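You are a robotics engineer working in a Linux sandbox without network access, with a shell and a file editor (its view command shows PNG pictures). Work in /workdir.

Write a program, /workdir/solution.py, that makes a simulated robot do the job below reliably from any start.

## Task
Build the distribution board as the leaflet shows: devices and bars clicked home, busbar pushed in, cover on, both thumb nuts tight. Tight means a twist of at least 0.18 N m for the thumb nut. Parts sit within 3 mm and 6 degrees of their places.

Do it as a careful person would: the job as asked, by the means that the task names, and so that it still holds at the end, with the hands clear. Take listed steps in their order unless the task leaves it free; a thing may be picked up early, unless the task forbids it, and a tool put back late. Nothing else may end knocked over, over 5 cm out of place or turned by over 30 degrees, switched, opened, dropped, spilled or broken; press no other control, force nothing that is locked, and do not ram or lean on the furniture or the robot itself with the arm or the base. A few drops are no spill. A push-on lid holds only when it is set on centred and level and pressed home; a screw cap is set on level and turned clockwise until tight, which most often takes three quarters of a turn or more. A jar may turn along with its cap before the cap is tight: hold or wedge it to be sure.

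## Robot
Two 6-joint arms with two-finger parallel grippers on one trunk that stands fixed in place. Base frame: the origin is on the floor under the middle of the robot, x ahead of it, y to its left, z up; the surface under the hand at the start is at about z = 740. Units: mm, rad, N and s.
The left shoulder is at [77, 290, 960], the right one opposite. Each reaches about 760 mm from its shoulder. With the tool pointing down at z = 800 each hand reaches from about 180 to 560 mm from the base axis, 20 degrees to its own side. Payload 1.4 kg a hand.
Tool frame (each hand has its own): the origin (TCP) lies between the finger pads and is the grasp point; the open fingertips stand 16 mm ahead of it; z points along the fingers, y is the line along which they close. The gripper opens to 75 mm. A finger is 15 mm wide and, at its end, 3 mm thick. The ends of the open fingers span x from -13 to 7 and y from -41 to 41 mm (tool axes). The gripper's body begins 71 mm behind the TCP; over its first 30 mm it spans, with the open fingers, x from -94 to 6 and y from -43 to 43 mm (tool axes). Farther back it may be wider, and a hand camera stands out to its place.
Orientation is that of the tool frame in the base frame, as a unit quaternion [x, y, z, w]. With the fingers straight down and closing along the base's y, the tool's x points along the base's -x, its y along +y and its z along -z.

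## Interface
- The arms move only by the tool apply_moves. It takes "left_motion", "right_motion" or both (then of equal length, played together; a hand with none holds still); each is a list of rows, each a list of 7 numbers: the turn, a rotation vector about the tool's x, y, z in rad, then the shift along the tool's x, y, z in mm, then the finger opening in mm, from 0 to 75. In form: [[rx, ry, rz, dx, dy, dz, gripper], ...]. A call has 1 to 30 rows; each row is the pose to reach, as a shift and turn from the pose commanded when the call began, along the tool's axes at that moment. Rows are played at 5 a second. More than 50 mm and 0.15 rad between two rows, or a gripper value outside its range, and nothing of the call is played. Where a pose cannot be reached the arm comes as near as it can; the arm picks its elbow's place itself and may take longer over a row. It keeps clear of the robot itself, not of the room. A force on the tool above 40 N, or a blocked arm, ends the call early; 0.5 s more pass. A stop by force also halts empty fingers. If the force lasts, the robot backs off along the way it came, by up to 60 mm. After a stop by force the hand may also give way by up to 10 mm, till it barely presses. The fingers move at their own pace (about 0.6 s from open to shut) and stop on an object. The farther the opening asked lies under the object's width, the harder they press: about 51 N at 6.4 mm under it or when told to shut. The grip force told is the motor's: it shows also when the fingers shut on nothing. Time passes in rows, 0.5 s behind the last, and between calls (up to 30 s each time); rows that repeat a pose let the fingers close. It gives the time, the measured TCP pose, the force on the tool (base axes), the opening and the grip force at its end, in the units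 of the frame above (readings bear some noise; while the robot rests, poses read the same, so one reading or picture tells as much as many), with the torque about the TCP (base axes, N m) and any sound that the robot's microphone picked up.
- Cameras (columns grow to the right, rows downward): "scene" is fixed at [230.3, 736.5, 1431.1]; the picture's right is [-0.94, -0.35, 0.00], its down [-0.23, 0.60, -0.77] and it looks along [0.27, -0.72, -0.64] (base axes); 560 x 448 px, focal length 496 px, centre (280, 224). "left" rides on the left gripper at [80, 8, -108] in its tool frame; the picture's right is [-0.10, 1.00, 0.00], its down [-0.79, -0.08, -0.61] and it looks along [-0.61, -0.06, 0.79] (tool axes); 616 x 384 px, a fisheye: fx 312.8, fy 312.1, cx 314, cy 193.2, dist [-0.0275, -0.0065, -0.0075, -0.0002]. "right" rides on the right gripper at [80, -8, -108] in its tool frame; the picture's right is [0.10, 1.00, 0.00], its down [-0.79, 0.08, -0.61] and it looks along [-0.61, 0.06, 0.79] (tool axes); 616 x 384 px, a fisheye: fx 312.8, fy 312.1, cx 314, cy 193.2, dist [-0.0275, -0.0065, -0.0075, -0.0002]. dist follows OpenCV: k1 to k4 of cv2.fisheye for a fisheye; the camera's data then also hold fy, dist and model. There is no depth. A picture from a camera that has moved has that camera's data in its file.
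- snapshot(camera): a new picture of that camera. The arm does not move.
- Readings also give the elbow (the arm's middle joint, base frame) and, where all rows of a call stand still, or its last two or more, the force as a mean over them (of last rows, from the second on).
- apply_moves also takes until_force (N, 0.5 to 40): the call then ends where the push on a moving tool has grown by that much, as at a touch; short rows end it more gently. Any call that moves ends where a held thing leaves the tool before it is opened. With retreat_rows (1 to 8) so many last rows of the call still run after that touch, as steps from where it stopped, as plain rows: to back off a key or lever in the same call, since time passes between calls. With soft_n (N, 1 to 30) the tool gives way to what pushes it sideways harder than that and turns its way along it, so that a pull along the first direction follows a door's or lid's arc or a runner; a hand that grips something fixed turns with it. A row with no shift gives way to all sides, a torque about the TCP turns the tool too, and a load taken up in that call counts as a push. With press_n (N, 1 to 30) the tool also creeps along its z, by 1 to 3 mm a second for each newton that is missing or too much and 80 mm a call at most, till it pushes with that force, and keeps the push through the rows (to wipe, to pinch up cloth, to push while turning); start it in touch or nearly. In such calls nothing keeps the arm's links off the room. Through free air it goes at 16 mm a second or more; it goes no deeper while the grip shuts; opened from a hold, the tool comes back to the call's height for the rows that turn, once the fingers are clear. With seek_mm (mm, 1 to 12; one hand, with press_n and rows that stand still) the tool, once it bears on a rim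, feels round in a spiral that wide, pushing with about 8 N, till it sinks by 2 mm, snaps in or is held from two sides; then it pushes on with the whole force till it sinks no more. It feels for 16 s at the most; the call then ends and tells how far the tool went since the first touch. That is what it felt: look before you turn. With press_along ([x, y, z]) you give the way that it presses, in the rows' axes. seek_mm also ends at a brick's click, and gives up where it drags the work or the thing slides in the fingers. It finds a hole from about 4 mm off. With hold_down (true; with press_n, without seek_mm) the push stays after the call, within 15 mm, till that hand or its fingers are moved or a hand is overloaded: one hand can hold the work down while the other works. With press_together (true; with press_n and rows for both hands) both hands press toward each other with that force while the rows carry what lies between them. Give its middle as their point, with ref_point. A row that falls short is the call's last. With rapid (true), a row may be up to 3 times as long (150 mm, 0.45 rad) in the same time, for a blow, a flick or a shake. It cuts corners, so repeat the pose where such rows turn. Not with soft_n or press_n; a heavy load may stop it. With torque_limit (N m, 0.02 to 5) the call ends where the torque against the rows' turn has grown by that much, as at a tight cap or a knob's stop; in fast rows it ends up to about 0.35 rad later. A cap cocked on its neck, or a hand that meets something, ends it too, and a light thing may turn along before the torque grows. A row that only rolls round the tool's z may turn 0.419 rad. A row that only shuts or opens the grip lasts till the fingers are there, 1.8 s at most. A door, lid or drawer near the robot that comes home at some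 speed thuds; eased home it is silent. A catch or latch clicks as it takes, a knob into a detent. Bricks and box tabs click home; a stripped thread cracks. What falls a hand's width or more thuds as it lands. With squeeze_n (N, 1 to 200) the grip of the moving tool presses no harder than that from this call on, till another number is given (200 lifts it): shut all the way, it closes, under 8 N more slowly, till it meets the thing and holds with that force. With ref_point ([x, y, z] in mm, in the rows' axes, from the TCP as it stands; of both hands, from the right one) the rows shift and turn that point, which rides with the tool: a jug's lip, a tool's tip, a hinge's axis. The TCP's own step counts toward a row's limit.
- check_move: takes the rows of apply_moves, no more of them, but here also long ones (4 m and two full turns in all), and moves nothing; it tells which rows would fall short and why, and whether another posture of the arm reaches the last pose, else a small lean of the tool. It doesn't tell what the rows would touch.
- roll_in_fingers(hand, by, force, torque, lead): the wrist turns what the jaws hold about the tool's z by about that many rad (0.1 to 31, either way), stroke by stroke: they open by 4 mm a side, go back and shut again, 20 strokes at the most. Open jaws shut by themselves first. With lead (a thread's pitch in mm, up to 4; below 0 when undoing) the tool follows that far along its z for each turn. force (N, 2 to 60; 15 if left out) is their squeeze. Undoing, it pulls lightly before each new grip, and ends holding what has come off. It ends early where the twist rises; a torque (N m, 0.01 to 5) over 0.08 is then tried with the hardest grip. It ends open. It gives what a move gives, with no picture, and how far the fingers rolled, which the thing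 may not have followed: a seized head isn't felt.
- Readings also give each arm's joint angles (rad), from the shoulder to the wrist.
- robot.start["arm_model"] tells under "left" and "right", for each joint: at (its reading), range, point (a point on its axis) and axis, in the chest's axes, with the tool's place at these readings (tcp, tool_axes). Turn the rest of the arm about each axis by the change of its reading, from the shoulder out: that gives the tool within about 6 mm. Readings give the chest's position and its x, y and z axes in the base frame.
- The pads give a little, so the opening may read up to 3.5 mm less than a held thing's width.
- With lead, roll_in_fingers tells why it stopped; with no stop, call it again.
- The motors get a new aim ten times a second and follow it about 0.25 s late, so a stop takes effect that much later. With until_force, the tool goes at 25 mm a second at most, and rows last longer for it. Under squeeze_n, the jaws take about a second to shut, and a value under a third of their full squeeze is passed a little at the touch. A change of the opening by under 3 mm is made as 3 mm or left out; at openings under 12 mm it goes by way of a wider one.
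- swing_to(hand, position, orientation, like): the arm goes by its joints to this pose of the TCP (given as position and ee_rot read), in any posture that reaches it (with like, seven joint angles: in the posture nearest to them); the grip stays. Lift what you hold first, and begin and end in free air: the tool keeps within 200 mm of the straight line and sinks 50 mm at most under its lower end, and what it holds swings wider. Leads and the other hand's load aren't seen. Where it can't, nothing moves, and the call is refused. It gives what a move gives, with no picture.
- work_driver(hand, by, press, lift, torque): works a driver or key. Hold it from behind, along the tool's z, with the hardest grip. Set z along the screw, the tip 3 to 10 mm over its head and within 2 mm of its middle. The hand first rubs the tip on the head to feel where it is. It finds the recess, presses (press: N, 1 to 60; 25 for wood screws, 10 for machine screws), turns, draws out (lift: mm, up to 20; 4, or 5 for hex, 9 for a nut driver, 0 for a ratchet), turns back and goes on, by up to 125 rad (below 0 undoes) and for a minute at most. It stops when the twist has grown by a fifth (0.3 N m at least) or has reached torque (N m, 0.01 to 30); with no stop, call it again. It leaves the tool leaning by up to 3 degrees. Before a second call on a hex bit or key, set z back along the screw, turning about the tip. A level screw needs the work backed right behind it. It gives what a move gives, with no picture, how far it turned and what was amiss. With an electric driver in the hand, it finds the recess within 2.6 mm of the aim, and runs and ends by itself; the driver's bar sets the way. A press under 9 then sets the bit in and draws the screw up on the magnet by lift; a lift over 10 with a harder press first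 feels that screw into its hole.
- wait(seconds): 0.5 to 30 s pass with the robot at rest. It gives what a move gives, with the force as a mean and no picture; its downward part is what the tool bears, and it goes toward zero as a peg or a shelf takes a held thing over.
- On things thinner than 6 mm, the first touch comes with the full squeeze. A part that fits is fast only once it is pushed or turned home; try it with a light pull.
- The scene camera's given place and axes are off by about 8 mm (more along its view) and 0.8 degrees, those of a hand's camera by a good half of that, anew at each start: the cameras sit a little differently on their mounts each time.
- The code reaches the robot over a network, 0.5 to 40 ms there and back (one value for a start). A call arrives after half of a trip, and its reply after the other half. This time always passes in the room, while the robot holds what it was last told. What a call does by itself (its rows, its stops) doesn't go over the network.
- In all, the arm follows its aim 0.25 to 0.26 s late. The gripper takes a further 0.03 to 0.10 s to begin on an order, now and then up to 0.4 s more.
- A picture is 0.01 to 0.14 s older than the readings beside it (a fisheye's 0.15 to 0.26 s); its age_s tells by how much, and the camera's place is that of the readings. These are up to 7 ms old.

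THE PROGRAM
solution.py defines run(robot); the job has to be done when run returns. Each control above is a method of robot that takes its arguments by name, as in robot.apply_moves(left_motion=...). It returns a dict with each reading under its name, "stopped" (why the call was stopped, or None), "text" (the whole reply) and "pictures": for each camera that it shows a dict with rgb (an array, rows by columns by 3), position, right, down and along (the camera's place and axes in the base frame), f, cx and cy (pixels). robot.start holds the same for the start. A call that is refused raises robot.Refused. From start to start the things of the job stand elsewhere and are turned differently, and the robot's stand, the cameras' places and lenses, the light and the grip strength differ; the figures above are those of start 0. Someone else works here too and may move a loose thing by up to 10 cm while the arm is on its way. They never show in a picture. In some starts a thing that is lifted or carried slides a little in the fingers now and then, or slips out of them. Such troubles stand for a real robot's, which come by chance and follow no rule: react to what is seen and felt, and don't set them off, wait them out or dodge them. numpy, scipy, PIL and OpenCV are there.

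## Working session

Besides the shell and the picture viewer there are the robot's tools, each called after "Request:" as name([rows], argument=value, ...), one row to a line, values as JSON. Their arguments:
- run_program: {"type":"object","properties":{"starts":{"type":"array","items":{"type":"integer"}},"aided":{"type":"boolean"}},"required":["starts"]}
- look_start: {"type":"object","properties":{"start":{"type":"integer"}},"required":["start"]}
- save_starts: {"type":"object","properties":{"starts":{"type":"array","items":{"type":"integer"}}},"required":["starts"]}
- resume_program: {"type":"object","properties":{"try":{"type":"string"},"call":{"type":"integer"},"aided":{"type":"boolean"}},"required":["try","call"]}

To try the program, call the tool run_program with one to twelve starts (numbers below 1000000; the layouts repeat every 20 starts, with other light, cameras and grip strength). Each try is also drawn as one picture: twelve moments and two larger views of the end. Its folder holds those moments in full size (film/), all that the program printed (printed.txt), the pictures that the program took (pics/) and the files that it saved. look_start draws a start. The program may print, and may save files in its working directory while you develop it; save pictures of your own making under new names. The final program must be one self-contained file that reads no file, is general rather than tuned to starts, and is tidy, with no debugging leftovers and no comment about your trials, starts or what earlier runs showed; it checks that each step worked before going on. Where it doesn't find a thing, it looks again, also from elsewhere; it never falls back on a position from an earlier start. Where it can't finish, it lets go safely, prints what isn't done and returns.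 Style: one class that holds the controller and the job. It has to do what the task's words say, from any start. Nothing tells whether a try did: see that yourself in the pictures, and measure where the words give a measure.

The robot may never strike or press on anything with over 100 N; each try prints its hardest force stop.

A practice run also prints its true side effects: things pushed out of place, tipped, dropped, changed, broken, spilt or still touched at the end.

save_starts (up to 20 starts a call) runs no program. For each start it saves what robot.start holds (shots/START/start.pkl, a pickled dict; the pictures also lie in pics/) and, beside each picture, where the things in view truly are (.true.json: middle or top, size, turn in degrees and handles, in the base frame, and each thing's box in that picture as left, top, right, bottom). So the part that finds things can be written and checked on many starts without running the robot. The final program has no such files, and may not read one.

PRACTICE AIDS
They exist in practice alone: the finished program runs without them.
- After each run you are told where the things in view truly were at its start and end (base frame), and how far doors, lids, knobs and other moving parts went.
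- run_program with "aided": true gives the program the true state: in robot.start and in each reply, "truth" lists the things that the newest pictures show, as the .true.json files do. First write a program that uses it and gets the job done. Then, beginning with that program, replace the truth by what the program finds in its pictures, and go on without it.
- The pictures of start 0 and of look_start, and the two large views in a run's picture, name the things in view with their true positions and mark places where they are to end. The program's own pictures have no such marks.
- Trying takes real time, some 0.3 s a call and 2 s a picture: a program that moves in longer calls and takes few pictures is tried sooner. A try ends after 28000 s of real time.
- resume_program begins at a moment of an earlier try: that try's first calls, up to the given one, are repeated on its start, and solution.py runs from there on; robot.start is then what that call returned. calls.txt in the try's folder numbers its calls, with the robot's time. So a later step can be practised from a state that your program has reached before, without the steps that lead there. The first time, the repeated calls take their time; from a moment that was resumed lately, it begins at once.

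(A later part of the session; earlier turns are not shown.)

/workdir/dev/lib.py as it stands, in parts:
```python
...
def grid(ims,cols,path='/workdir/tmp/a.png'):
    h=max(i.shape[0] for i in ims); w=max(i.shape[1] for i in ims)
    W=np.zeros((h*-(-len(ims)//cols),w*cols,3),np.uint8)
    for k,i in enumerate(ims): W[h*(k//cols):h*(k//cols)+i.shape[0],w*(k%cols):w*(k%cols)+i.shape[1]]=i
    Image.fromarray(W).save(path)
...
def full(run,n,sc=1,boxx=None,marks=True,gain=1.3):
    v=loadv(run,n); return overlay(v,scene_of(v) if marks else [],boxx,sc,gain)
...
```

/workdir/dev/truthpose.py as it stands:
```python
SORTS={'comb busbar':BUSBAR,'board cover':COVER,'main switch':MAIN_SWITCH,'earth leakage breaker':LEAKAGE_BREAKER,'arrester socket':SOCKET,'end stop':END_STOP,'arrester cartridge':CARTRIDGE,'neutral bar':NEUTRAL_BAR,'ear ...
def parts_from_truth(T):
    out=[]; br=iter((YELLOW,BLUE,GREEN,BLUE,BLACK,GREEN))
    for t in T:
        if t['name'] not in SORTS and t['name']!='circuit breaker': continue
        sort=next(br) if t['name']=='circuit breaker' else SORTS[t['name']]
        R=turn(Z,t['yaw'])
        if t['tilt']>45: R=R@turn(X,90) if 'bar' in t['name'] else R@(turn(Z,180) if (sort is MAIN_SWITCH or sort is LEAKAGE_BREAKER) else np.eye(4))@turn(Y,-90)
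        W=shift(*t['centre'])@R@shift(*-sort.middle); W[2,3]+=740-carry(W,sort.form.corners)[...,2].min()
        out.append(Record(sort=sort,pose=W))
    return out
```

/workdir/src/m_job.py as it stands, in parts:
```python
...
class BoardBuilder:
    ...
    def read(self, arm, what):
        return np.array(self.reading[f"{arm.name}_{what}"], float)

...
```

```bash
cd /workdir && cat src/p_handle.py; cat dev/hooks.py dev/drops.py dev/ev.sh dev/raw.sh dev/lg.sh
```

```text
    # ---- handling parts

    def best_fit(self, views, form, expected, starts, others, firm, enough):
        """Fits a shape from one start after another, till one of them shows enough of its edges."""
        best = Record(score=-1)
        for start in starts:
            best = max(best, fit_pose(views, form, start, (14, 10, 7, 5, 3, 2, 2), others, firm, expected), key=lambda fit: fit.score)
            if best.score > enough:
                break
        return best

    def refit(self, part, view, spread=15):
        """Fits a loose part, whose place is known within some millimetres, to a view."""
        starts = [shift(x, y) @ part.pose for x, y in itertools.product((0, -spread / 2, spread / 2), repeat=2)]
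        return self.best_fit([view], part.sort.form, part.pose, starts, self.things(without=part),
                             leeway(part.sort, part.pose, spread, 10), 0.55)

    def locate(self, part, view, spread=15):
        """The pose at which a view shows a loose part, or None if it is not there any more."""
        fit = self.refit(part, view, spread)
        gain, area = colour_gain(view, part.sort.form, fit.pose, self.things(without=part), 2)
        self.log("refit", part.sort.name, fit.score, gain / (area + 1), fit.count, fit.pose[:3, 3] - part.pose[:3, 3], apart(fit.pose, part.pose)[1])  # dev
        if fit.score < 0.3 or gain < -0.25 * area:
            self.lose(part)
            return None
        part.pose = grounded(part.sort, fit.pose) if resting(part.sort, part.pose) else fit.pose
        return fit.pose

    def check_grip(self, view):
        """Finds how the part sits in the fingers."""
        arm = view.arm
        slides = [np.eye(4), shift(z=6), shift(x=6), shift(x=-6)] + [turn(Y, degrees) for degrees in (-10, 10, -22, 22)]
        starts = [self.tool(arm) @ shift(*PAD) @ slide @ shift(*-PAD) @ inverse(arm.grip) for slide in slides]
        firm = firmness(arm.grip @ shift(*PAD), (4, 0.4, 4), (1, 6, 1))
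        fit = self.best_fit([view], arm.held.sort.form, starts[0], starts, self.things(), firm, 0.5)
        self.log("grip", fit.score, fit.count, untwist(inverse(arm.grip) @ inverse(fit.pose) @ self.tool(arm)) * [1, 1, 1, 57, 57, 57])  # dev
        arm.grip = inverse(fit.pose) @ self.tool(arm)

    def holding(self, arm):
        """Tells whether a hand still holds its part; if not, that part counts as lost."""
        if arm.held and not -5 < self.read(arm, "width") - arm.width < 2.5:
            self.log("LOST", arm.held.sort.name, self.read(arm, "width"), arm.width)  # dev
            part, tool = arm.held, self.tool(arm)
            self.let_go(arm)
            self.lose(part)
            self.mishaps.append((arm, tool))
        return arm.held is not None

    def take_aim(self, part, move):
        """Brings the open hand before a loose part; gives the tool pose that takes it, or None if the move does not fit."""
        def tool_at(pose):
            return skewed(pose @ move.grip, move.skew)

        arm, planned = move.arm, tool_at(part.pose)
        sight = unit(middle_of(part) - (planned @ shift(z=-HOVER) @ arm.mount)[:3, 3])
        # A low camera hardly tells how far away a part is, so it looks from above first.
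        overview = sight[2] > -0.55 and self.look_at(arm, middle_of(part), 0.4 * sight - Z, 200)
        if overview and self.locate(part, overview) is None:
            return None
        hover = tool_at(part.pose) @ shift(z=-HOVER)
        if not self.travel(arm, self.posture(arm, hover), min(move.width + SPARE, 75)):
            return None
        seen = self.locate(part, self.snap(arm), 2 if overview else 15)
        if seen is None or np.greater(apart(tool_at(seen), hover @ shift(z=HOVER)), (16, 10)).any():
            return None
        cost = self.holding_cost(arm, tool_at(part.pose), move.width, self.obstacles(without=part))
        self.log("aim", cost, move.taking, apart(tool_at(part.pose), planned)[0])  # dev
        return tool_at(seen) if cost < move.taking + 4 or apart(tool_at(part.pose), planned)[0] < 3 else None

    def pick(self, part, move):
        """Takes a loose part; tells whether it is held."""
        arm, planned = move.arm, skewed(part.pose @ move.grip, move.skew)
        tool = self.take_aim(part, move)
        if tool is None:
            self.log("REPLAN")  # dev
            self.mishaps.append((arm, planned))
            return False
        arrived = (self.settle(arm, tool @ shift(z=-22), 1.6) and np.linalg.norm(self.servo(arm, tool @ shift(z=-8))) < 9
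                   and self.settle(arm, tool, 1.2, tries=3))
        if not arrived:
            self.log("BLOCKED PICK")  # dev
            self.mishaps.append((arm, planned))
            self.glide(arm, tool @ shift(z=-HOVER))
            return False
        off = untwist(inverse(tool) @ self.tool(arm))
        self.hold(arm, 2, 0)
        self.hold(arm, 2)
        arm.held, arm.grip, arm.width = part, move.grip @ twist(off * (1, 0, 1, 0, 1, 0)), move.width
        self.loose = [other for other in self.loose if other is not part]
        if self.holding(arm):
            self.glide(arm, shift(z=18) @ self.pose(arm))
        return self.holding(arm)

    def let_go(self, arm):
        """Eases off, opens the fingers and draws them back."""
        part, arm.held = arm.held, None
        part.pose, arm.grip = self.pose(arm), np.eye(4)
        self.aim_at(arm, self.angles(arm) + 0.5 * arm.trim, 25.0)
        tool = self.tool(arm)
        self.hold(arm, 2, min(max(arm.width, self.read(arm, "width")) + SPARE, 75))
        self.glide(arm, tool @ shift(z=-HOVER), 14.0)

    def set_down(self, arm, place):
        """Stands the held part on the table; tells whether the hand is free."""
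        part = arm.held
        arrived = self.travel(arm, self.posture(arm, shift(z=20) @ place))
        if arrived:
            self.check_grip(self.snap(arm))
        if not (arrived and np.isfinite(self.holding_cost(arm, shift(z=4) @ place @ arm.grip, arm.width, self.obstacles()))):
            self.mishaps.append((arm, place @ arm.grip))
            return arm.held is None
        self.settle(arm, shift(z=7) @ place, 2.0)
        self.push(arm, shift(z=-2) @ place, -3 * Z, step=4.0)
        self.log("down", untwist(inverse(place) @ self.pose(arm)) * [1, 1, 1, 57, 57, 57])  # dev
        if self.holding(arm):
            self.let_go(arm)
            self.loose.append(part)
            part.pose = grounded(part.sort, part.pose)
            if apart(part.pose, place)[1] > 15:
                self.lose(part)
        return True

    def put_back(self, arm):
        """Sets the held part down wherever that is easiest, tilted if it has turned too far in the fingers."""
        part, solids = arm.held, self.obstacles()
        level = self.free_places(part, ())[0]
        tilted = DOWN @ inverse(arm.grip)
        tilted = shift(*-carry(tilted, part.sort.middle)[:2], -carry(tilted, part.sort.form.corners)[..., 2].min()) @ tilted
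        places = np.concatenate([level, [shift(*carry(place, part.sort.middle)[:2], TABLE_TOP) @ turn(Z, 40 * k) @ tilted
                                         for k, place in enumerate(level)]])
        tools = places @ arm.grip
        costs = (self.reach_costs(arm, tools) + np.linalg.norm(tools[:, :3, 3] - self.tool(arm)[:3, 3], axis=1) / 200
                 + np.repeat((0, 15), len(level)) + [self.table_cost(tool, arm.width) for tool in tools])
        options = [(costs[k] + self.room_cost(arm, tools[k], arm.width, solids), k) for k in costs.argsort()[:80]]
        return any(self.set_down(arm, places[k]) for cost, k in sorted(options)[:2] if np.isfinite(cost))

    def drag(self, part):
        """Slides a part that is hard to take where it lies, with a fingertip on its top; tells whether it tried."""
        slide = self.plan_drag(part)
        if slide is None:
            return False
        arm, planned = slide.arm, middle_of(part)
        self.log("DRAG", part.sort.name, arm.name, planned, slide.way, slide.tool[:3, 2])  # dev
        if not self.travel(arm, self.posture(arm, shift(z=30) @ slide.tool @ shift(z=-20)), 0):
            self.mishaps.append((arm, slide.tool))
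            return True
        seen = self.locate(part, self.snap(arm))
        if seen is not None and np.linalg.norm(carry(seen, part.sort.middle) - planned) < 15:
            tool = shift(*carry(seen, part.sort.middle) - planned) @ slide.tool
            self.settle(arm, shift(z=8) @ tool, 1.5)
            self.push(arm, tool, -4 * Z, TIP)
            shares = np.linspace(0, 1, int(np.linalg.norm(slide.way) / 5))
            self.play(arm, [self.bearing(arm, shift(*share * slide.way) @ tool, -4 * Z, TIP) + arm.trim for share in shares])
            self.glide(arm, shift(z=30) @ self.tool(arm))
            part.pose = shift(*slide.way) @ part.pose
            self.lose(part)
        return True

    # ---- fitting parts

    def sight_assembly(self, view, others):
        """The pose of the board as one view finds it, which is the most exact for that hand near that place."""
        form = joined([(BOARD, np.eye(4))] + [(part.sort.form, part.seat) for part in self.mounted])
        others = others + [(part.sort.form, part.pose) for part in self.loose]
        starts = [shift(*view.camera[:3, :2] @ step) @ self.board for step in itertools.product((0, -6, 6), repeat=2)]
        fit = self.best_fit([view], form, self.board, starts, others, firmness(np.eye(4), 2.5, 0.3), 0.4)
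        self.log("local board", fit.score, fit.count, untwist(inverse(self.board) @ fit.pose) * [1, 1, 1, 57, 57, 57])  # dev
        return fit.pose

    def before(self, sort, seat, distance, aside=0.0):
        """The pose on the board of a part that is on its way into a seat."""
        return shift(*aside * sort.entry.aside - distance * sort.entry.way) @ seat

    def stand_by(self, arm, seat):
        """The posture in which a held part waits near its seat for the last look."""
        sort, solids, balls = arm.held.sort, self.obstacles(), self.riding_balls(arm, ())
        postures = [self.posture(arm, self.board @ self.before(sort, seat, sort.entry.lead + extra, aside))
                    for extra, aside in ((5, 14), (5, 9), (17, 14), (17, 9), (32, 9))]
        return max(postures, key=lambda angles: min(self.gap(arm, angles, solids, balls), 9, 200 * slack(arm.chain, angles)))

    def ease_in(self, arm, board, seat):
        """Creeps up to a seat, and enters it only once the part is in line."""
        sort = arm.held.sort
        way, depth = board[:3, :3] @ sort.entry.way, sort.entry.depth
        self.settle(arm, board @ self.before(sort, seat, sort.entry.lead, 5), 1.5, tries=4)
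        for distance in np.arange(sort.entry.lead - 5, depth + 7, -5):
            self.servo(arm, board @ self.before(sort, seat, distance, 5))
        distance = depth + 6.0
        while distance > depth - 4:
            miss = self.servo(arm, board @ self.before(sort, seat, distance, 0.3))
            distance -= 2.2 if np.linalg.norm(np.cross(miss, way)) < 0.9 or distance < depth + 1 else 0.6
        for distance in np.arange(distance - 2, 0, -5):
            self.servo(arm, board @ self.before(sort, seat, distance))

    def drive(self, arm, pose, way, forces, point=(0, 0, 0)):
        """Pushes harder and harder till something clicks, then eases off; tells whether it did."""
        clicks = self.clicks
        for force in forces:
            whole = self.push(arm, pose, force * way, point)
            self.log("PUSH", force, untwist(inverse(pose) @ self.pose(arm)) * [1, 1, 1, 57, 57, 57])  # dev
            if self.clicks > clicks or not whole:
                break
        self.push(arm, pose, 2 * way, point)
        return self.clicks > clicks

    def inspect(self, arm, part, seat):
        """Looks at a part that should be in its seat; tells whether it is, and the board's pose."""
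        view = self.snap(arm)
        board = self.sight_assembly(view, [(part.sort.form, self.board @ seat)])
        others = [(form, board @ inverse(self.board) @ pose) for form, pose in self.fixtures()]
        starts = [board @ self.before(part.sort, seat, distance) for distance in (0, 5, part.sort.entry.depth)]
        fit = self.best_fit([view], part.sort.form, starts[0], starts, others, firmness(np.eye(4), 4, 3), 0.5)
        self.log("INSPECT", part.sort.name, fit.score, fit.count, untwist(inverse(board @ seat) @ fit.pose) * [1, 1, 1, 57, 57, 57])  # dev
        part.pose = self.board @ inverse(board) @ fit.pose
        return fit.score > 0.25 and np.less(apart(fit.pose, board @ seat), (3.2, 5)).all(), board

    def press_home(self, part, seat, board):
        """Presses a part that lies in its seat with shut fingers; tells whether it clicked."""
        way, spot = board[:3, :3] @ part.sort.entry.way, carry(board @ seat, part.sort.entry.button)
        solids = solids_of(self.furniture() + self.things() + [(part.sort.form, self.board @ seat)])
        best = self.fingertip([carry(self.board @ seat, part.sort.entry.button)], way, solids)
        self.log("PRESS", best.cost, best.cost < 99 and (best.arm.name, best.tool[:3, 2]))  # dev
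        if not np.isfinite(best.cost):
            return False
        arm, tool = best.arm, shift(*spot) @ best.tool
        self.loose.append(part)
        away = shift(*-14 * way) @ tool @ shift(z=-10)
        arrived = self.travel(arm, self.posture(arm, away), 0)
        self.loose.pop()
        if not arrived:
            self.mishaps.append((arm, tool))
            return False
        tool = self.sight_assembly(self.snap(arm), [(part.sort.form, part.pose)]) @ inverse(board) @ tool
        self.settle(arm, shift(*-5 * way) @ tool, 1.0)
        self.servo(arm, tool)
        clicked = self.drive(arm, tool, unit(2 * way + tool[:3, 2]), (6, 14, 20, 24, 28, 32), TIP)
        self.glide(arm, away)
        return clicked

    def push_in(self, arm, board, seat):
        """Pushes the held part into a seat, and tells whether it is home; one that sticks is drawn back."""
        part, sort, clicks = arm.held, arm.held.sort, self.clicks
        self.ease_in(arm, board, seat)
        way = board[:3, :3] @ sort.entry.way
        self.push(arm, board @ seat, 5 * way)
        short = (board @ seat - self.pose(arm))[:3, 3] @ way
        self.log("SHORT", short)  # dev
        self.checkpoint("in", arm=arm, seat=seat, board=board)  # dev
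        forces = (9,) if sort.entry.button is None else (10, 15, 19, 23, 27)
        clicked = self.clicks > clicks or short < 7 and self.drive(arm, board @ seat, way, forces)
        short = (board @ seat - self.pose(arm))[:3, 3] @ way
        self.log("SHORT", short, clicked)  # dev
        if not self.holding(arm):
            return False
        if not clicked and short > 3.5:
            self.glide(arm, board @ self.before(sort, seat, sort.entry.lead + 5, 2))
            return False
        self.let_go(arm)
        placed, board = self.inspect(arm, part, seat)
        if clicked or placed and (sort.entry.button is None or any(self.press_home(part, seat, board) for _ in range(2))):
            return True
        self.loose.append(part)
        return False

    def install(self, arm, seat):
        """Brings the held part into a seat, in up to three goes."""
        part = arm.held
        for _ in range(3):
            if not (self.holding(arm) and self.travel(arm, self.stand_by(arm, seat))):
                break
            view = self.snap(arm)
            self.check_grip(view)
            board = self.sight_assembly(view, [(part.sort.form, self.pose(arm))])
            hand = carry_balls(self.board @ seat @ arm.grip, np.vstack([arm.balls, finger_balls(arm.width)]))
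            if clearance(self.obstacles(), hand) < -1.5:
                self.log("GRIP WONT DO")  # dev
                break
            if self.screw_on(arm, board @ seat) if part.sort is NUT else self.push_in(arm, board, seat):
                part.seat = seat
                self.mounted.append(part)
                return
        self.mishaps.append((arm, self.board @ seat @ arm.grip))
import pickle, time, os, json
np.set_printoptions(precision=2,suppress=True,linewidth=220)
_LOG=open('log.txt','w',buffering=1); _N=[0]; _T0=time.time()
class Counting:
    def __init__(self,r): self.r=r; self.start=r.start; self.Refused=r.Refused
    def __getattr__(self,k):
        f=getattr(self.r,k)
        def g(**kw): _N[0]+=1; return f(**kw)
        return g
def _log(self,*a): print('%.1f'%self.reading['clock'],*[('%.2f'%x if isinstance(x,float) else x) for x in a],file=_LOG)
def _extra(r): return ' | '.join(l[:300] for l in r['text'].split('\n') if not l.startswith(('left_','right_','chest','clock','stops so','right joints','left joints')))
LIMIT=2400
def _log_move(self,arm,rows,options):
    if self.reading['clock']>LIMIT: raise RuntimeError('time limit')
    r=self.reading; m=self.read_pose(arm)
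    _log(self,'  #%d'%_N[0],arm.name[0],len(rows),'rows',m[:3,3].round(1),'err',(m[:3,3]-arm.aim[:3,3]).round(1),'F',self.read(arm,'ft_force'),'w',r[arm.name+'_width'],'g',r[arm.name+'_grasp_force'],options or '',_extra(r))
_V=[0]
def _log_view(self,view,reply):
    view.n=_V[0]; _V[0]+=1; a=view.arm
    self.truth=reply.get('truth')
    pickle.dump(dict(hand=a.name,rgb=reply['pictures'][a.name]['rgb'],lens=a.lens,opening=view.opening,angles=view.angles,chain=a.chain,errors=a.errors,mount=a.mount,board=self.board,truth=reply.get('truth'),clock=self.reading['clock'],grip=a.grip,held=a.held and a.held.sort.name,loose=[(p.sort.name,p.pose) for p in self.loose],mounted=[(p.sort.name,p.seat) for p in self.mounted],other=[(o.chain,o.errors,self.angles(o)) for o in self.arms if o is not a][0]),open('v%03d.pkl'%view.n,'wb'))
    _log(self,'  #%d'%_N[0],'view',view.n,a.name)
def _log_plan(self,p,m):
    lean=lambda P:np.degrees(np.arccos(-(P@m.grip)[2,2]))
    self.log('PLAN',p.sort.name,m.arm.name,m.cost,'w',m.width,'lean',lean(p.pose),lean(self.board@m.seat if m.place is None else m.place),'skew',m.skew,'at',middle_of(p).round(),'seat' if m.place is None else m.place[:3,3],'real %.0f cpu %.0f'%(time.time()-_T0,time.process_time()))
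_SHARED={**{s.name:s for s,_ in LEAFLET},**{'seat%d'%k:s for k,(_,s) in enumerate(LEAFLET)}}
def _checkpoint(self,tag,**extra):
    class P(pickle.Pickler):
        def persistent_id(s,o):
            for k,v in _SHARED.items():
                if v is o: return k
    with open('cp%04d.pkl'%_N[0],'wb') as f: P(f).dump(({k:v for k,v in self.__dict__.items() if k not in('robot','reading','views')},extra))
    self.log('CHECKPOINT',tag,_N[0])
def restore(robot,run,call):
    class U(pickle.Unpickler):
        def persistent_load(s,k): return _SHARED[k]
    d,extra=U(open('/workdir/runs/%s/cp%04d.pkl'%(run,call),'rb')).load()
    b=BoardBuilder.__new__(BoardBuilder); b.__dict__.update(d); b.robot=Counting(robot); b.reading=robot.start; _N[0]=call
    return b,Record(**extra)
BoardBuilder.log=_log; BoardBuilder.log_move=_log_move; BoardBuilder.log_view=_log_view; BoardBuilder.log_plan=_log_plan; BoardBuilder.checkpoint=_checkpoint
BoardBuilder.probe=lambda *a:''
# deliberate drops, to practise recovery
DROP_P=0.45; OVER_P=0.6
_rng=[None]; _play=BoardBuilder.play; _travel=BoardBuilder.travel; _dropped={}
def _tr(self,arm,goal,opening=None):
    self._carry=True
    try: return _travel(self,arm,goal,opening)
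    finally: self._carry=False
def _pl(self,arm,path,openings=None,**o):
    if _rng[0] is None: _rng[0]=np.random.default_rng(int(abs(self.robot.start['left_position'][0]*1000+self.robot.start['pictures']['left']['rgb'].sum())))
    rng=_rng[0]
    if getattr(self,'_carry',0) and arm.held and len(path)>5:
        self._carry=False; key=len(self.mounted)
        if not _dropped.get(key) and rng.random()<DROP_P:
            _dropped[key]=1
            B=carry(inverse(self.board),tool_pose(arm.chain,np.array(path))[:,:3,3]); over=np.flatnonzero((abs(B[:,0])<170)&(abs(B[:,1])<100)&(np.arange(len(B))>2))
            k=rng.choice(over[:6]) if len(over) and rng.random()<OVER_P else rng.integers(4,min(10,len(path)))
            self.log('DROP',arm.held.sort.name,B[k].round())
            _play(self,arm,path[:k+1],[0]*(k-1)+[min(arm.width+14,75)]*2); _play(self,arm,[path[k]]*3,0)
            return False
    return _play(self,arm,path,openings,**o)
BoardBuilder.travel=_tr; BoardBuilder.play=_pl
#!/bin/bash
# ev.sh run [from] [to] : events only
awk -v a=${2:-0} -v b=${3:-99999} '$1>=a && $1<=b' /workdir/runs/$1/log.txt | grep -E "PLAN|LOST|NONE|pop|EARLY|WONT|FOUND|HUNT|DRAG|DROP|GONE|BLOCKED|Error|force on|SHOVE|CHECK " | awk '!($2=="FOUND" && $1<150)' | sed -E 's/ real [0-9]+ cpu [0-9]+//; s/np.float64//g; s/(\.[0-9])[0-9]+/\1/g; s/\.0?([] ])/\1/g; s/ +/ /g; s/\[ /[/g; s/ \]/]/g; s/; the commanded.*//; s/earth leakage breaker/RCD/; s/ breaker//; s/arrester //; s/ skew 0//; s/ rows \[[^]]*\]//; s/ w [0-9.]+ g [0-9.]+//; s/\[\(.*\)\]//; s/right/R/; s/left/L/' | cut -c1-110
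#!/bin/bash
awk -v a=$2 -v b=$3 '$1>=a && $1<=b' /workdir/runs/$1/log.txt | sed -E 's/ +/ /g; s/\[ /[/g; s/ \]/]/g; s/; the commanded.*//; s/\.00//g; s/ rows//' | grep -v "${4:-XXX}" | cut -c1-150
#!/bin/bash
# lg.sh run [from] [to] : compact log
awk -v a=${2:-0} -v b=${3:-99999} '$1>=a && $1<=b' /workdir/runs/$1/log.txt | grep -E "PLAN|refit| grip|SHORT|INSPECT|PRESS|LOST|NONE|ROUTE|ROLL|heard|stopped|EARLY|REFIND|WONT|gauge|FOUND|HUNT|DRAG|DROP|SEARCH|GONE|REPLAN|BLOCKED|NUT|Error" | sed -E 's/ real [0-9]+ cpu [0-9]+//; s/ +/ /g; s/\[ /[/g; s/ \]/]/g; s/; the commanded.*//; s/earth leakage breaker/RCD/; s/breaker/br/; s/\.00//g; s/ rows \[[^]]*\]//; s/ w [0-9.]+ g [0-9.]+//' | cut -c1-170
```

```bash
cd /workdir && sh dev/ev.sh 033_start236 | tail -70; cat dev/lib.py | sed -n 1,135p | grep -n "^def " 
```

```text
918.2 GONE green [504.8 292.8 777.5]
918.2 HUNT green [504.8 292.8 777.5]  False
918.2 FOUND black [258.6 547.2 748.8] [1 0 0] 0.3 1.0
974.7 GONE black [258.6 547.2 748.8]
986.3 FOUND RCD [246.6 546.9 757.7] [1 0 0] 0.6 1.1
986.3 FOUND green [502.8 292.2 777.5] [0 0 1] 0.6 0.2
986.3 FOUND black [382.7 302.3 777.5] [0 0 1] 0.5 0.5
986.3 PLAN RCD L 8.1 w 44.6 lean 30 60 at [247 547 758] [380 -280 740]
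998.7 BLOCKED PICK
999.8 PLAN RCD L 8.3 w 44.6 lean 35 55 at [247 542 758] [280 340 740]
1029.9 PLAN RCD L 1.2 w 44.6 lean 20 20 at [281 341 778] seat
1067.6 PLAN yellow L 8.5 w 17.6 lean 35 35 at [650 318 778] [460 440 740]
1095.8 PLAN yellow L 1.7 w 44.6 lean 25 25 at [456 439 778] seat
1130.8 PLAN blue L 8.3 w 17.6 lean 50 50 at [606 184 778] [380 -280 740]
1157.8 PLAN blue L 2.1 w 44.6 lean 30 30 at [387 234 778] seat
1169.6 DROP blue [-147 -26 195]
1173 LOST blue 0 44.6
1195.5 GONE thumb nut [332.3 -158.3 746.2]
1195.5 HUNT thumb nut [332.3 -158.3 746.2]  True
1195.5 FOUND blue [411.8 172.3 777.5] [0 0 1] 0.7 0.6
1195.5 FOUND thumb nut [330.5 -160.2 745.1] [-0 0.1 0.9] 0.4 0.2
1195.5 PLAN blue R 2 w 44.6 lean 35 35 at [412 172 778] seat
1244 PLAN green R 1.5 w 44.6 lean 20 20 at [299 140 778] seat
1255.3 DROP green [40 -9 211]
1259.5 LOST green 0 44.6
1316.4 FOUND green [187.4 -192.4 748.8] [1 0 0] 0.6 1.0
1316.4 EARLY green
1316.4 DRAG green R [187.4 -192.4 748.8] [45.9 -38.5 0] [-0 -0 -1]
1370.2 FOUND green [192.8 -194 748.8] [1 0 0] 0.4 0.6
1370.2 EARLY green
1370.2 DRAG green R [192.8 -194 748.8] [28.1 -10.2 0] [-0 -0 -1]
1425.1 FOUND green [190.7 -194.4 748.8] [1 0 0] 0.3 0.6
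1425.1 EARLY green
1425.1 DRAG green R [190.7 -194.4 748.8] [28.1 -10.2 0] [-0 -0 -1]
1479.5 FOUND green [192 -196.3 748.8] [1 0 0] 0.4 0.6
1479.5 EARLY green
1479.5 DRAG green R [192 -196.3 748.8] [28.1 -10.2 0] [-0 -0 -1]
1534 FOUND green [190.1 -195 748.8] [1 0 0] 0.4 0.6
1534 EARLY green
1534 DRAG green R [190.1 -195 748.8] [28.1 -10.2 0] [-0 -0 -1]
1584.9 FOUND green [191.5 -191.8 748.8] [1 0 0] 0.4 0.6
1584.9 EARLY green
1584.9 DRAG green R [191.5 -191.8 748.8] [28.1 -10.2 0] [-0 -0 -1]
1638 FOUND green [190.9 -193.1 748.8] [1 0 0] 0.4 0.6
1638 EARLY green
1638 DRAG green R [190.9 -193.1 748.8] [28.1 -10.2 0] [-0 -0 -1]
1688.9 FOUND green [191.3 -194.2 748.8] [1 0 0] 0.4 0.6
1688.9 EARLY green
1688.9 DRAG green R [191.3 -194.2 748.8] [28.1 -10.2 0] [-0 -0 -1]
1742.8 FOUND green [190.8 -193.9 748.8] [1 0 0] 0.4 0.6
1742.8 EARLY green
1742.8 DRAG green R [190.8 -193.9 748.8] [28.1 -10.2 0] [-0 -0 -1]
1798 FOUND green [191.4 -193.9 748.8] [1 0 0] 0.4 0.6
1798 EARLY green
1798 DRAG green R [191.4 -193.9 748.8] [28.1 -10.2 0] [-0 -0 -1]
1851.4 FOUND green [191.2 -194.1 748.8] [1 0 0] 0.4 0.6
1851.4 EARLY green
1851.4 DRAG green R [191.2 -194.1 748.8] [28.1 -10.2 0] [-0 -0 -1]
1907.9 FOUND green [191 -193.9 748.8] [1 0 0] 0.4 0.6
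1907.9 EARLY green
1907.9 DRAG green R [191 -193.9 748.8] [28.1 -10.2 0] [-0 -0 -1]
1964.9 FOUND green [191.5 -194.2 748.8] [1 0 0] 0.4 0.6
1964.9 EARLY green
1964.9 DRAG green R [191.5 -194.2 748.8] [28.1 -10.2 0] [-0 -0 -1]
2023.2 FOUND green [191.8 -194 748.8] [1 0 0] 0.3 0.6
2023.2 EARLY green
2023.2 DRAG green R [191.8 -194 748.8] [28.1 -10.2 0] [-0 -0 -1]
2082.6 FOUND green [191.3 -193 748.8] [1 0 0] 0.3 0.6
2082.6 EARLY green
2082.6 DRAG green R [191.3 -193 748.8] [28.1 -10.2 0] [-0 -0 -1]
6:def campose(p):
8:def oldlog(run):
16:def zoom(rgb,boxx,sc,path,grid=20,gain=1.0,pts=()):
26:def prep(v,mount=None):
32:def fit1(v,form,pose,reaches=(12,8,5,3,2,2),others=(),prior=None):
42:def overlay(v,items,boxx=None,sc=2,gain=1.2):
48:def grid(ims,cols,path='/workdir/tmp/a.png'):
53:def refine(pieces,obs,iters=4,fixed=(),show=True,reach=3,others=None):
80:def loadv(run,n,final=None):
85:def partviews(run):
91:def crop(v,P,r,size=300,gain=None,items=()):
102:def seen(run,n,name,r=70,size=400,refit=True):
110:def views_before(run,pat):
117:def loadcp(run,call):
123:def scene_of(v):
128:def full(run,n,sc=1,boxx=None,marks=True,gain=1.3):
130:def view_at(run,t):
```

```bash
cd /workdir && sh dev/raw.sh 033_start236 1316 1345 | head -40; sh dev/raw.sh 033_start236 1479 1495 | head -30; echo; sh dev/ev.sh 033_start236 0 920 | cut -c1-100 | tail -60
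```

```text
1316.4 #1020 r 1 [285.9 -154.1 821.4] err [-0.4 0.1 0.1] F [-0.2 -0.4 0.9] w 0 g 42.80 
1316.4 #1021 view 177 right
1316.4 FOUND green breaker [187.43 -192.41 748.8] [1. 0. 0.] 0.66 1.05
1316.4 EARLY green breaker
1316.4 DRAG green breaker right [187.43 -192.41 748.8] [45.96 -38.57 0.] [-0.09 -0. -1.]
1326.3 #1022 r 17 [194.1 -190.5 820.8] err [1. 1.2 0.7] F [-0.5 -0.2 1.6] w 0 g 43.30 
1327.1 #1023 r 1 [193.9 -190.5 820.9] err [0.7 1.1 0.7] F [0.1 0.3 0.8] w 0 g 43.30 
1327.1 #1024 view 178 right
1327.1 refit green breaker 0.20 0.39 215.50 [-0.24 -0.59 0.51] 0.04
1327.1 CHECKPOINT step 1024
1327.1 SEARCH 0 ['green breaker']
1330.3 #1025 r 12 [251.2 -470.2 973.7] err [-0.7 0.2 -1.] F [-1.3 1.5 -1.7] w 0 g 43.20 
1334.7 #1026 l 19 [156.7 -160.6 908.6] err [0.4 -0. 0.7] F [1.1 -1.8 -0.7] w 0 g 43.10 
1335.4 #1027 l 1 [156.2 -160.7 908.2] err [-0.1 -0.1 0.3] F [0.5 0.2 -0.5] w 0 g 42.60 
1335.4 #1028 view 179 left
1339.6 #1029 l 18 [208.8 -179.1 859.9] err [1. -0.8 1.5] F [0.2 -0.4 0.2] w 0 g 43.20 
1340.3 #1030 l 1 [208.5 -179.2 860.1] err [0.6 -0.9 1.6] F [-0.4 -0.7 0.1] w 0 g 42.60 
1340.3 #1031 view 180 left
1340.3 confirm green breaker 0.09
1479.5 #1099 r 1 [289.8 -157. 821.7] err [-0.2 0. 0.2] F [-0.3 -0.3 0.] w 0 g 42.90 
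1479.5 #1100 view 201 right
1479.5 FOUND green breaker [192.01 -196.39 748.8] [1. 0. 0.] 0.40 0.61
1479.5 EARLY green breaker
1479.5 DRAG green breaker right [192.01 -196.39 748.8] [28.19 -10.26 0.] [-0.08 -0.04 -1.]
1489.4 #1101 r 18 [198.3 -192.9 821.9] err [0.5 0.9 1.7] F [0. -0.7 0.4] w 0 g 43.40 
1490.2 #1102 r 1 [197.9 -192.6 821.9] err [0.1 1.1 1.6] F [-1.3 0.1 0.9] w 0 g 42.90 
1490.2 #1103 view 202 right
1490.2 refit green breaker 0.21 0.44 219 [-5.19 2.69 0.39] 0.53
1490.2 CHECKPOINT step 1103
1490.2 SEARCH 0 ['green breaker']
1493.5 #1104 r 12 [253. -470.9 974.1] err [1.1 -0.5 -0.6] F [1.3 -1.4 0.5] w 0 g 43 

152.1 FOUND black [383.3 302.3 777.5] [0 0 1] 0.6 0.7
152.1 FOUND blue [386.6 234.3 777.5] [0 0 1] 0.6 0.7
152.1 FOUND blue [605.9 183.8 777.5] [0 0 1] 0.6 0.6
152.1 FOUND green [504.8 292.8 777.5] [0 0 1] 0.6 0.6
152.1 FOUND yellow [650 317.7 777.5] [0 0 1] 0.6 0.4
152.1 FOUND green [537.6 233 777.5] [0 0 1] 0.6 0.6
152.1 FOUND end stop [215.8 -119.4 744.9] [1 0 0] 0.5 0.4
152.1 FOUND cartridge [366.4 -54.7 746.3] [1 0 0] 0.6 0.5
152.1 FOUND neutral bar [346.4 -323.1 747] [0 1 0] 0.5 0.4
152.1 FOUND thumb nut [484.3 -353.3 746.2] [0 0 1] 0.5 0.6
152.1 FOUND earth bar [374.3 8.9 747] [0 1 0] 0.5 0.4
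152.1 FOUND thumb nut [332.3 -158.3 746.2] [0 0 1] 0.5 0.6
152.1 EARLY cover
152.1 DRAG cover R [676.5 -374.2 751.2] [-50 -86.6 0] [0.4 -0 -0.9]
183.7 FOUND cover [635.9 -441.4 751.2] [0 0 1] 0.5 1.1
183.7 EARLY RCD
183.7 DRAG RCD L [736.9 219.5 757.7] [-56.3 20.5 0] [0.6 0.1 -0.7]
227.8 FOUND RCD [687.9 236.7 757.7] [1 0 0] 0.6 0.7
227.8 EARLY busbar
227.8 PLAN busbar R 17.5 w 16 lean 45 45 skew 12 at [637 -3 747] [280 16 740]
261.6 EARLY RCD
261.6 DRAG RCD L [687.9 236.7 757.7] [-28.1 10.2 0] [0.4 0 -0.9]
320.5 FOUND RCD [669.9 243.8 757.7] [1 0 0] 0.7 0.7
320.5 EARLY RCD
320.5 DRAG RCD L [669.9 243.8 757.7] [-30 0 0] [0.3 0 -0.9]
372.1 FOUND RCD [650.6 244.6 757.7] [1 0 0] 0.7 0.8
372.1 PLAN neutral bar R 25.6 w 56 lean 5 5 at [346 -323 747] [280 -190.7 747]
393.7 PLAN neutral bar L 20.1 w 56 lean 50 40 at [280 -179 747] [280 380 740]
415 DROP neutral bar [-0 -110 147]
418.9 LOST neutral bar 0 56.0
441.2 GONE cartridge [366.4 -54.7 746.3]
441.2 FOUND cartridge [365.4 -43.3 746.3] [1 0 0] 0.7 0.5
441.2 FOUND neutral bar [394.6 -114.7 747] [0 1 0] 0.6 0.4
441.2 PLAN neutral bar R 26.3 w 56 lean 20 20 at [395 -115 747] [363.6 -290.1 747]
473.4 PLAN neutral bar L 18.3 w 56 lean 50 40 at [357 -279 747] [280 380 740]
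509.7 PLAN neutral bar L 2.7 w 14 lean 25 25 at [280 382 751] seat
558.4 PLAN earth bar R 25.8 w 21.5 lean 0 0 at [374 9 747] [449.3 -394.6 747]
588.4 PLAN earth bar R 17.7 w 56 lean 50 40 at [439 -400 747] [280 -420 740]
603.5 DROP earth bar [360 -171 46]
607.7 LOST earth bar 0 56.0
617.6 FOUND earth bar [347.7 -387.3 747] [0 1 0] 0.6 0.4
617.6 PLAN earth bar R 17.7 w 56 lean 50 40 at [348 -387 747] [280 -420 740]
645.5 PLAN earth bar R 2.1 w 14 lean 15 15 at [281 -419 751] seat
688.8 PLAN main switch L 10.7 w 44.6 lean 10 10 at [478 408 758] [271.2 164.1 757.7]
712.5 PLAN main switch R 3.1 w 44.6 lean 35 55 at [300 140 758] seat
726.8 DROP main switch [-130 -140 152]
730.5 LOST main switch 0 44.6
753.1 FOUND main switch [296.7 157.8 777.5] [0 0 1] 0.6 0.6
753.1 PLAN main switch L 0.8 w 35.4 lean 15 15 at [297 158 778] seat
788.3 PLAN green L 8.1 w 17.6 lean 10 10 at [538 233 778] [300 140 740]
807.3 PLAN RCD L 15.9 w 44.6 lean 35 35 at [651 245 758] [286.5 296.9 757.7]
822.1 LOST RCD 0 44.6
843.5 FOUND RCD [607.7 254.3 757.7] [-1 0 0] 0.6 0.8
843.5 PLAN RCD L 8 w 44.6 lean 35 55 at [608 254 758] [300 500 740]
879.4 PLAN RCD L 1.1 w 44.6 lean 20 20 at [301 501 778] seat
894.9 LOST RCD 0 44.6
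918.2 GONE black [383.3 302.3 777.5]
918.2 GONE green [504.8 292.8 777.5]
918.2 HUNT green [504.8 292.8 777.5]  False
918.2 FOUND black [258.6 547.2 748.8] [1 0 0] 0.3 1.0
```

```bash
cd /workdir && sed -n 78,135p dev/lib.py; cat dev/dlib.py
```

```text
            if info[b].max()>8: print(b,p[0],' '.join(f"{a:7.1f}" if i>8 else '      ?' for a,i in zip(r,info[b])))
    return pieces
def loadv(run,n,final=None):
    d=pickle.load(open(f'/workdir/runs/{run}/v{n:03d}.pkl','rb')); v=Record(**d); v.n=n; v.run=run
    v.smooth=cv2.GaussianBlur(v.rgb.astype(np.float32),(0,0),0.6); v.clear=gripper_mask(v.lens,v.mount,v.opening)
    v.tool=true_pose(v.chain,v.errors,v.angles); v.camera=v.pose=v.tool@v.mount
    return v
def partviews(run):
    out=[]
    for l in open(f'/workdir/runs/{run}/log.txt'):
        w=l.split()
        if len(w)>2 and w[1]=='part': out.append((' '.join(w[2:-1]),int(w[-1])))
    return out
def crop(v,P,r,size=300,gain=None,items=()):
    """upright virtual pinhole crop around world point P with radius r mm"""
    c=carry(inverse(v.pose),P); d=np.linalg.norm(c); z=c/d; up=inverse(v.pose)[:3,2]; x=unit(np.cross(z,up)); y=np.cross(z,x)
    g=(np.arange(size)+.5-size/2)/size*2*r/d; D=z+g[None,:,None]*x+g[:,None,None]*y
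    im=cv2.remap(v.rgb,project(v.lens,D).astype(np.float32),None,cv2.INTER_CUBIC)
    gain=gain or min(2.5,230/np.percentile(im.max(2),98)); im=np.clip(im*gain,0,255).astype(np.uint8)
    for i,(form,pose) in enumerate(items):
        e=visible_edges(v,form,pose,list(items[:i])+list(items[i+1:]),spacing=2.5); Q=carry(pose,form.points[e.index]); Q=Q/(Q@z)[:,None]
        for a,b in zip(Q@x,Q@y): cv2.circle(im,(int((a*d/2/r*size+size/2-.5)*16),int((b*d/2/r*size+size/2-.5)*16)),12,(255,0,255) if i%2==0 else (0,255,255),-1,cv2.LINE_AA,4)
    return im
SORT={s.name:s for s,_ in LEAFLET}
def seen(run,n,name,r=70,size=400,refit=True):
    """crop of a loose part in a saved view with the fitted overlay"""
    v=loadv(run,n); sort=SORT[name]
    cands=[p for k,p in v.loose if k==name]; P=min(cands,key=lambda p:np.linalg.norm(p[:3,3]-v.tool[:3,3]))
    if refit:
        b=BoardBuilder.__new__(BoardBuilder); b.board=v.board; b.mounted=[Record(sort=SORT[k],seat=s) for k,s in v.mounted]; b.loose=[Record(sort=SORT[k],pose=p) for k,p in v.loose]
        f=b.refit([p for p in b.loose if p.pose is P][0],v); P=f.pose; print(n,name,'%.2f'%f.score,P[:3,3])
    return crop(v,carry(P,sort.middle),r,size,items=[(sort.form,inverse(v.camera)@P)])
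def views_before(run,pat):
    last=None
    for l in open(f'/workdir/runs/{run}/log.txt'):
        m=re.search(r'view (\d+)',l)
        if m: last=int(m[1])
        if re.search(pat,l): yield last
_SHARED={**{s.name:s for s,_ in LEAFLET},**{'seat%d'%k:s for k,(_,s) in enumerate(LEAFLET)}}
def loadcp(run,call):
    class U(pickle.Unpickler):
        def persistent_load(s,k): return _SHARED[k]
    d,extra=U(open('/workdir/runs/%s/cp%04d.pkl'%(run,call),'rb')).load()
    b=BoardBuilder.__new__(BoardBuilder); b.__dict__.update(d); b.log=lambda *a:print(*a)
    return b,Record(**extra)
def scene_of(v):
    into=inverse(v.camera); items=[]
    if v.held: items.append((SORT[v.held].form,into@v.tool@inverse(v.grip)))
    items.append((joined([(BOARD,np.eye(4))]+[(SORT[k].form,s) for k,s in v.mounted]),into@v.board))
    return items+[(SORT[k].form,into@p) for k,p in v.loose]
def full(run,n,sc=1,boxx=None,marks=True,gain=1.3):
    v=loadv(run,n); return overlay(v,scene_of(v) if marks else [],boxx,sc,gain)
def view_at(run,t):
    best=None
    for l in open(f'/workdir/runs/{run}/log.txt'):
        m=re.search(r'view (\d+)',l)
        if m and float(l.split()[0])<=t+0.01: best=int(m[1])
    return best
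exec(open('/workdir/dev/lib.py').read()); exec(open('/workdir/dev/truthpose.py').read())
BOARDS=json.load(open('/workdir/tmp/boards.json'))
def survey_set(run,n=None):
    """views of a survey with the final calibration, board, truth parts in the program's frame"""
    if n is None:
        n=0
        for l in open(f'/workdir/runs/{run}/log.txt'):
            if 'gauge' in l or 'SURVEYED' in l: break
            n+=' view ' in l
    views=[loadv(run,k) for k in range(n)]
    last={v.hand:v for v in views}; fin=views[-1]; errors={fin.hand:fin.errors,('left' if fin.hand=='right' else 'right'):fin.other[1]}
    keep=[]; seen={}
    for v in views:
        seen[v.hand]=seen.get(v.hand,0)+1
        if seen[v.hand]<=2: continue
        v.errors=errors[v.hand]; v.camera=v.pose=true_pose(v.chain,v.errors,v.angles)@v.mount; keep.append(v)
    key=int(run.split('start')[1])%20; B=BOARDS[str(key)]; gauge=fin.board@inverse(shift(B[0],B[1],748)@turn(Z,B[2]))
    parts=parts_from_truth(json.load(open(f'/workdir/shots/{key}/pics/000_scene.true.json'))['things'])
    for p in parts: p.pose=gauge@p.pose
    return keep,fin.board,parts
SETS=['030_start101','029_start102','029_start103','029_start104','030_start105','030_start106','030_start108','030_start109','030_start112','030_start114','030_start116','016_start0','016_start10','016_start11','016_start13']
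def near_views(views,P,k=6,far=480):
    c=[(np.linalg.norm(v.camera[:3,3]-P),v) for v in views if in_sight(v,project(v.lens,carry(inverse(v.camera),P)))]
    return [v for d,v in sorted(c,key=lambda e:e[0])[:k] if d<far]
def true_parts(run):
    return [Record(sort=SORT[k],pose=P) for k,P in pickle.load(open('/workdir/tmp/refined.pkl','rb'))[run]]
def bset(run):
    views,board,_=survey_set(run)
    for v in views: v.smooth=balanced(v.rgb,v.clear)
    return views,board
def cached_maps(run,views,fresh=False):
    f='/workdir/tmp/maps_%s.npy'%run
    if fresh or not os.path.exists(f): np.save(f,np.array([paint_maps(views,l) for l in range(12)]).astype(np.float16))
    return np.load(f).astype(np.float32)
```

```bash
cd /workdir && cat > tmp/s1.py <<'E'
exec(open('/workdir/dev/lib.py').read())
r='033_start236'
ims=[full(r,178,1),full(r,178,1,marks=False),full(r,201,1),full(r,201,1,marks=False)]
grid(ims,2)
E
python tmp/s1.py
```

```text
(no output)
```

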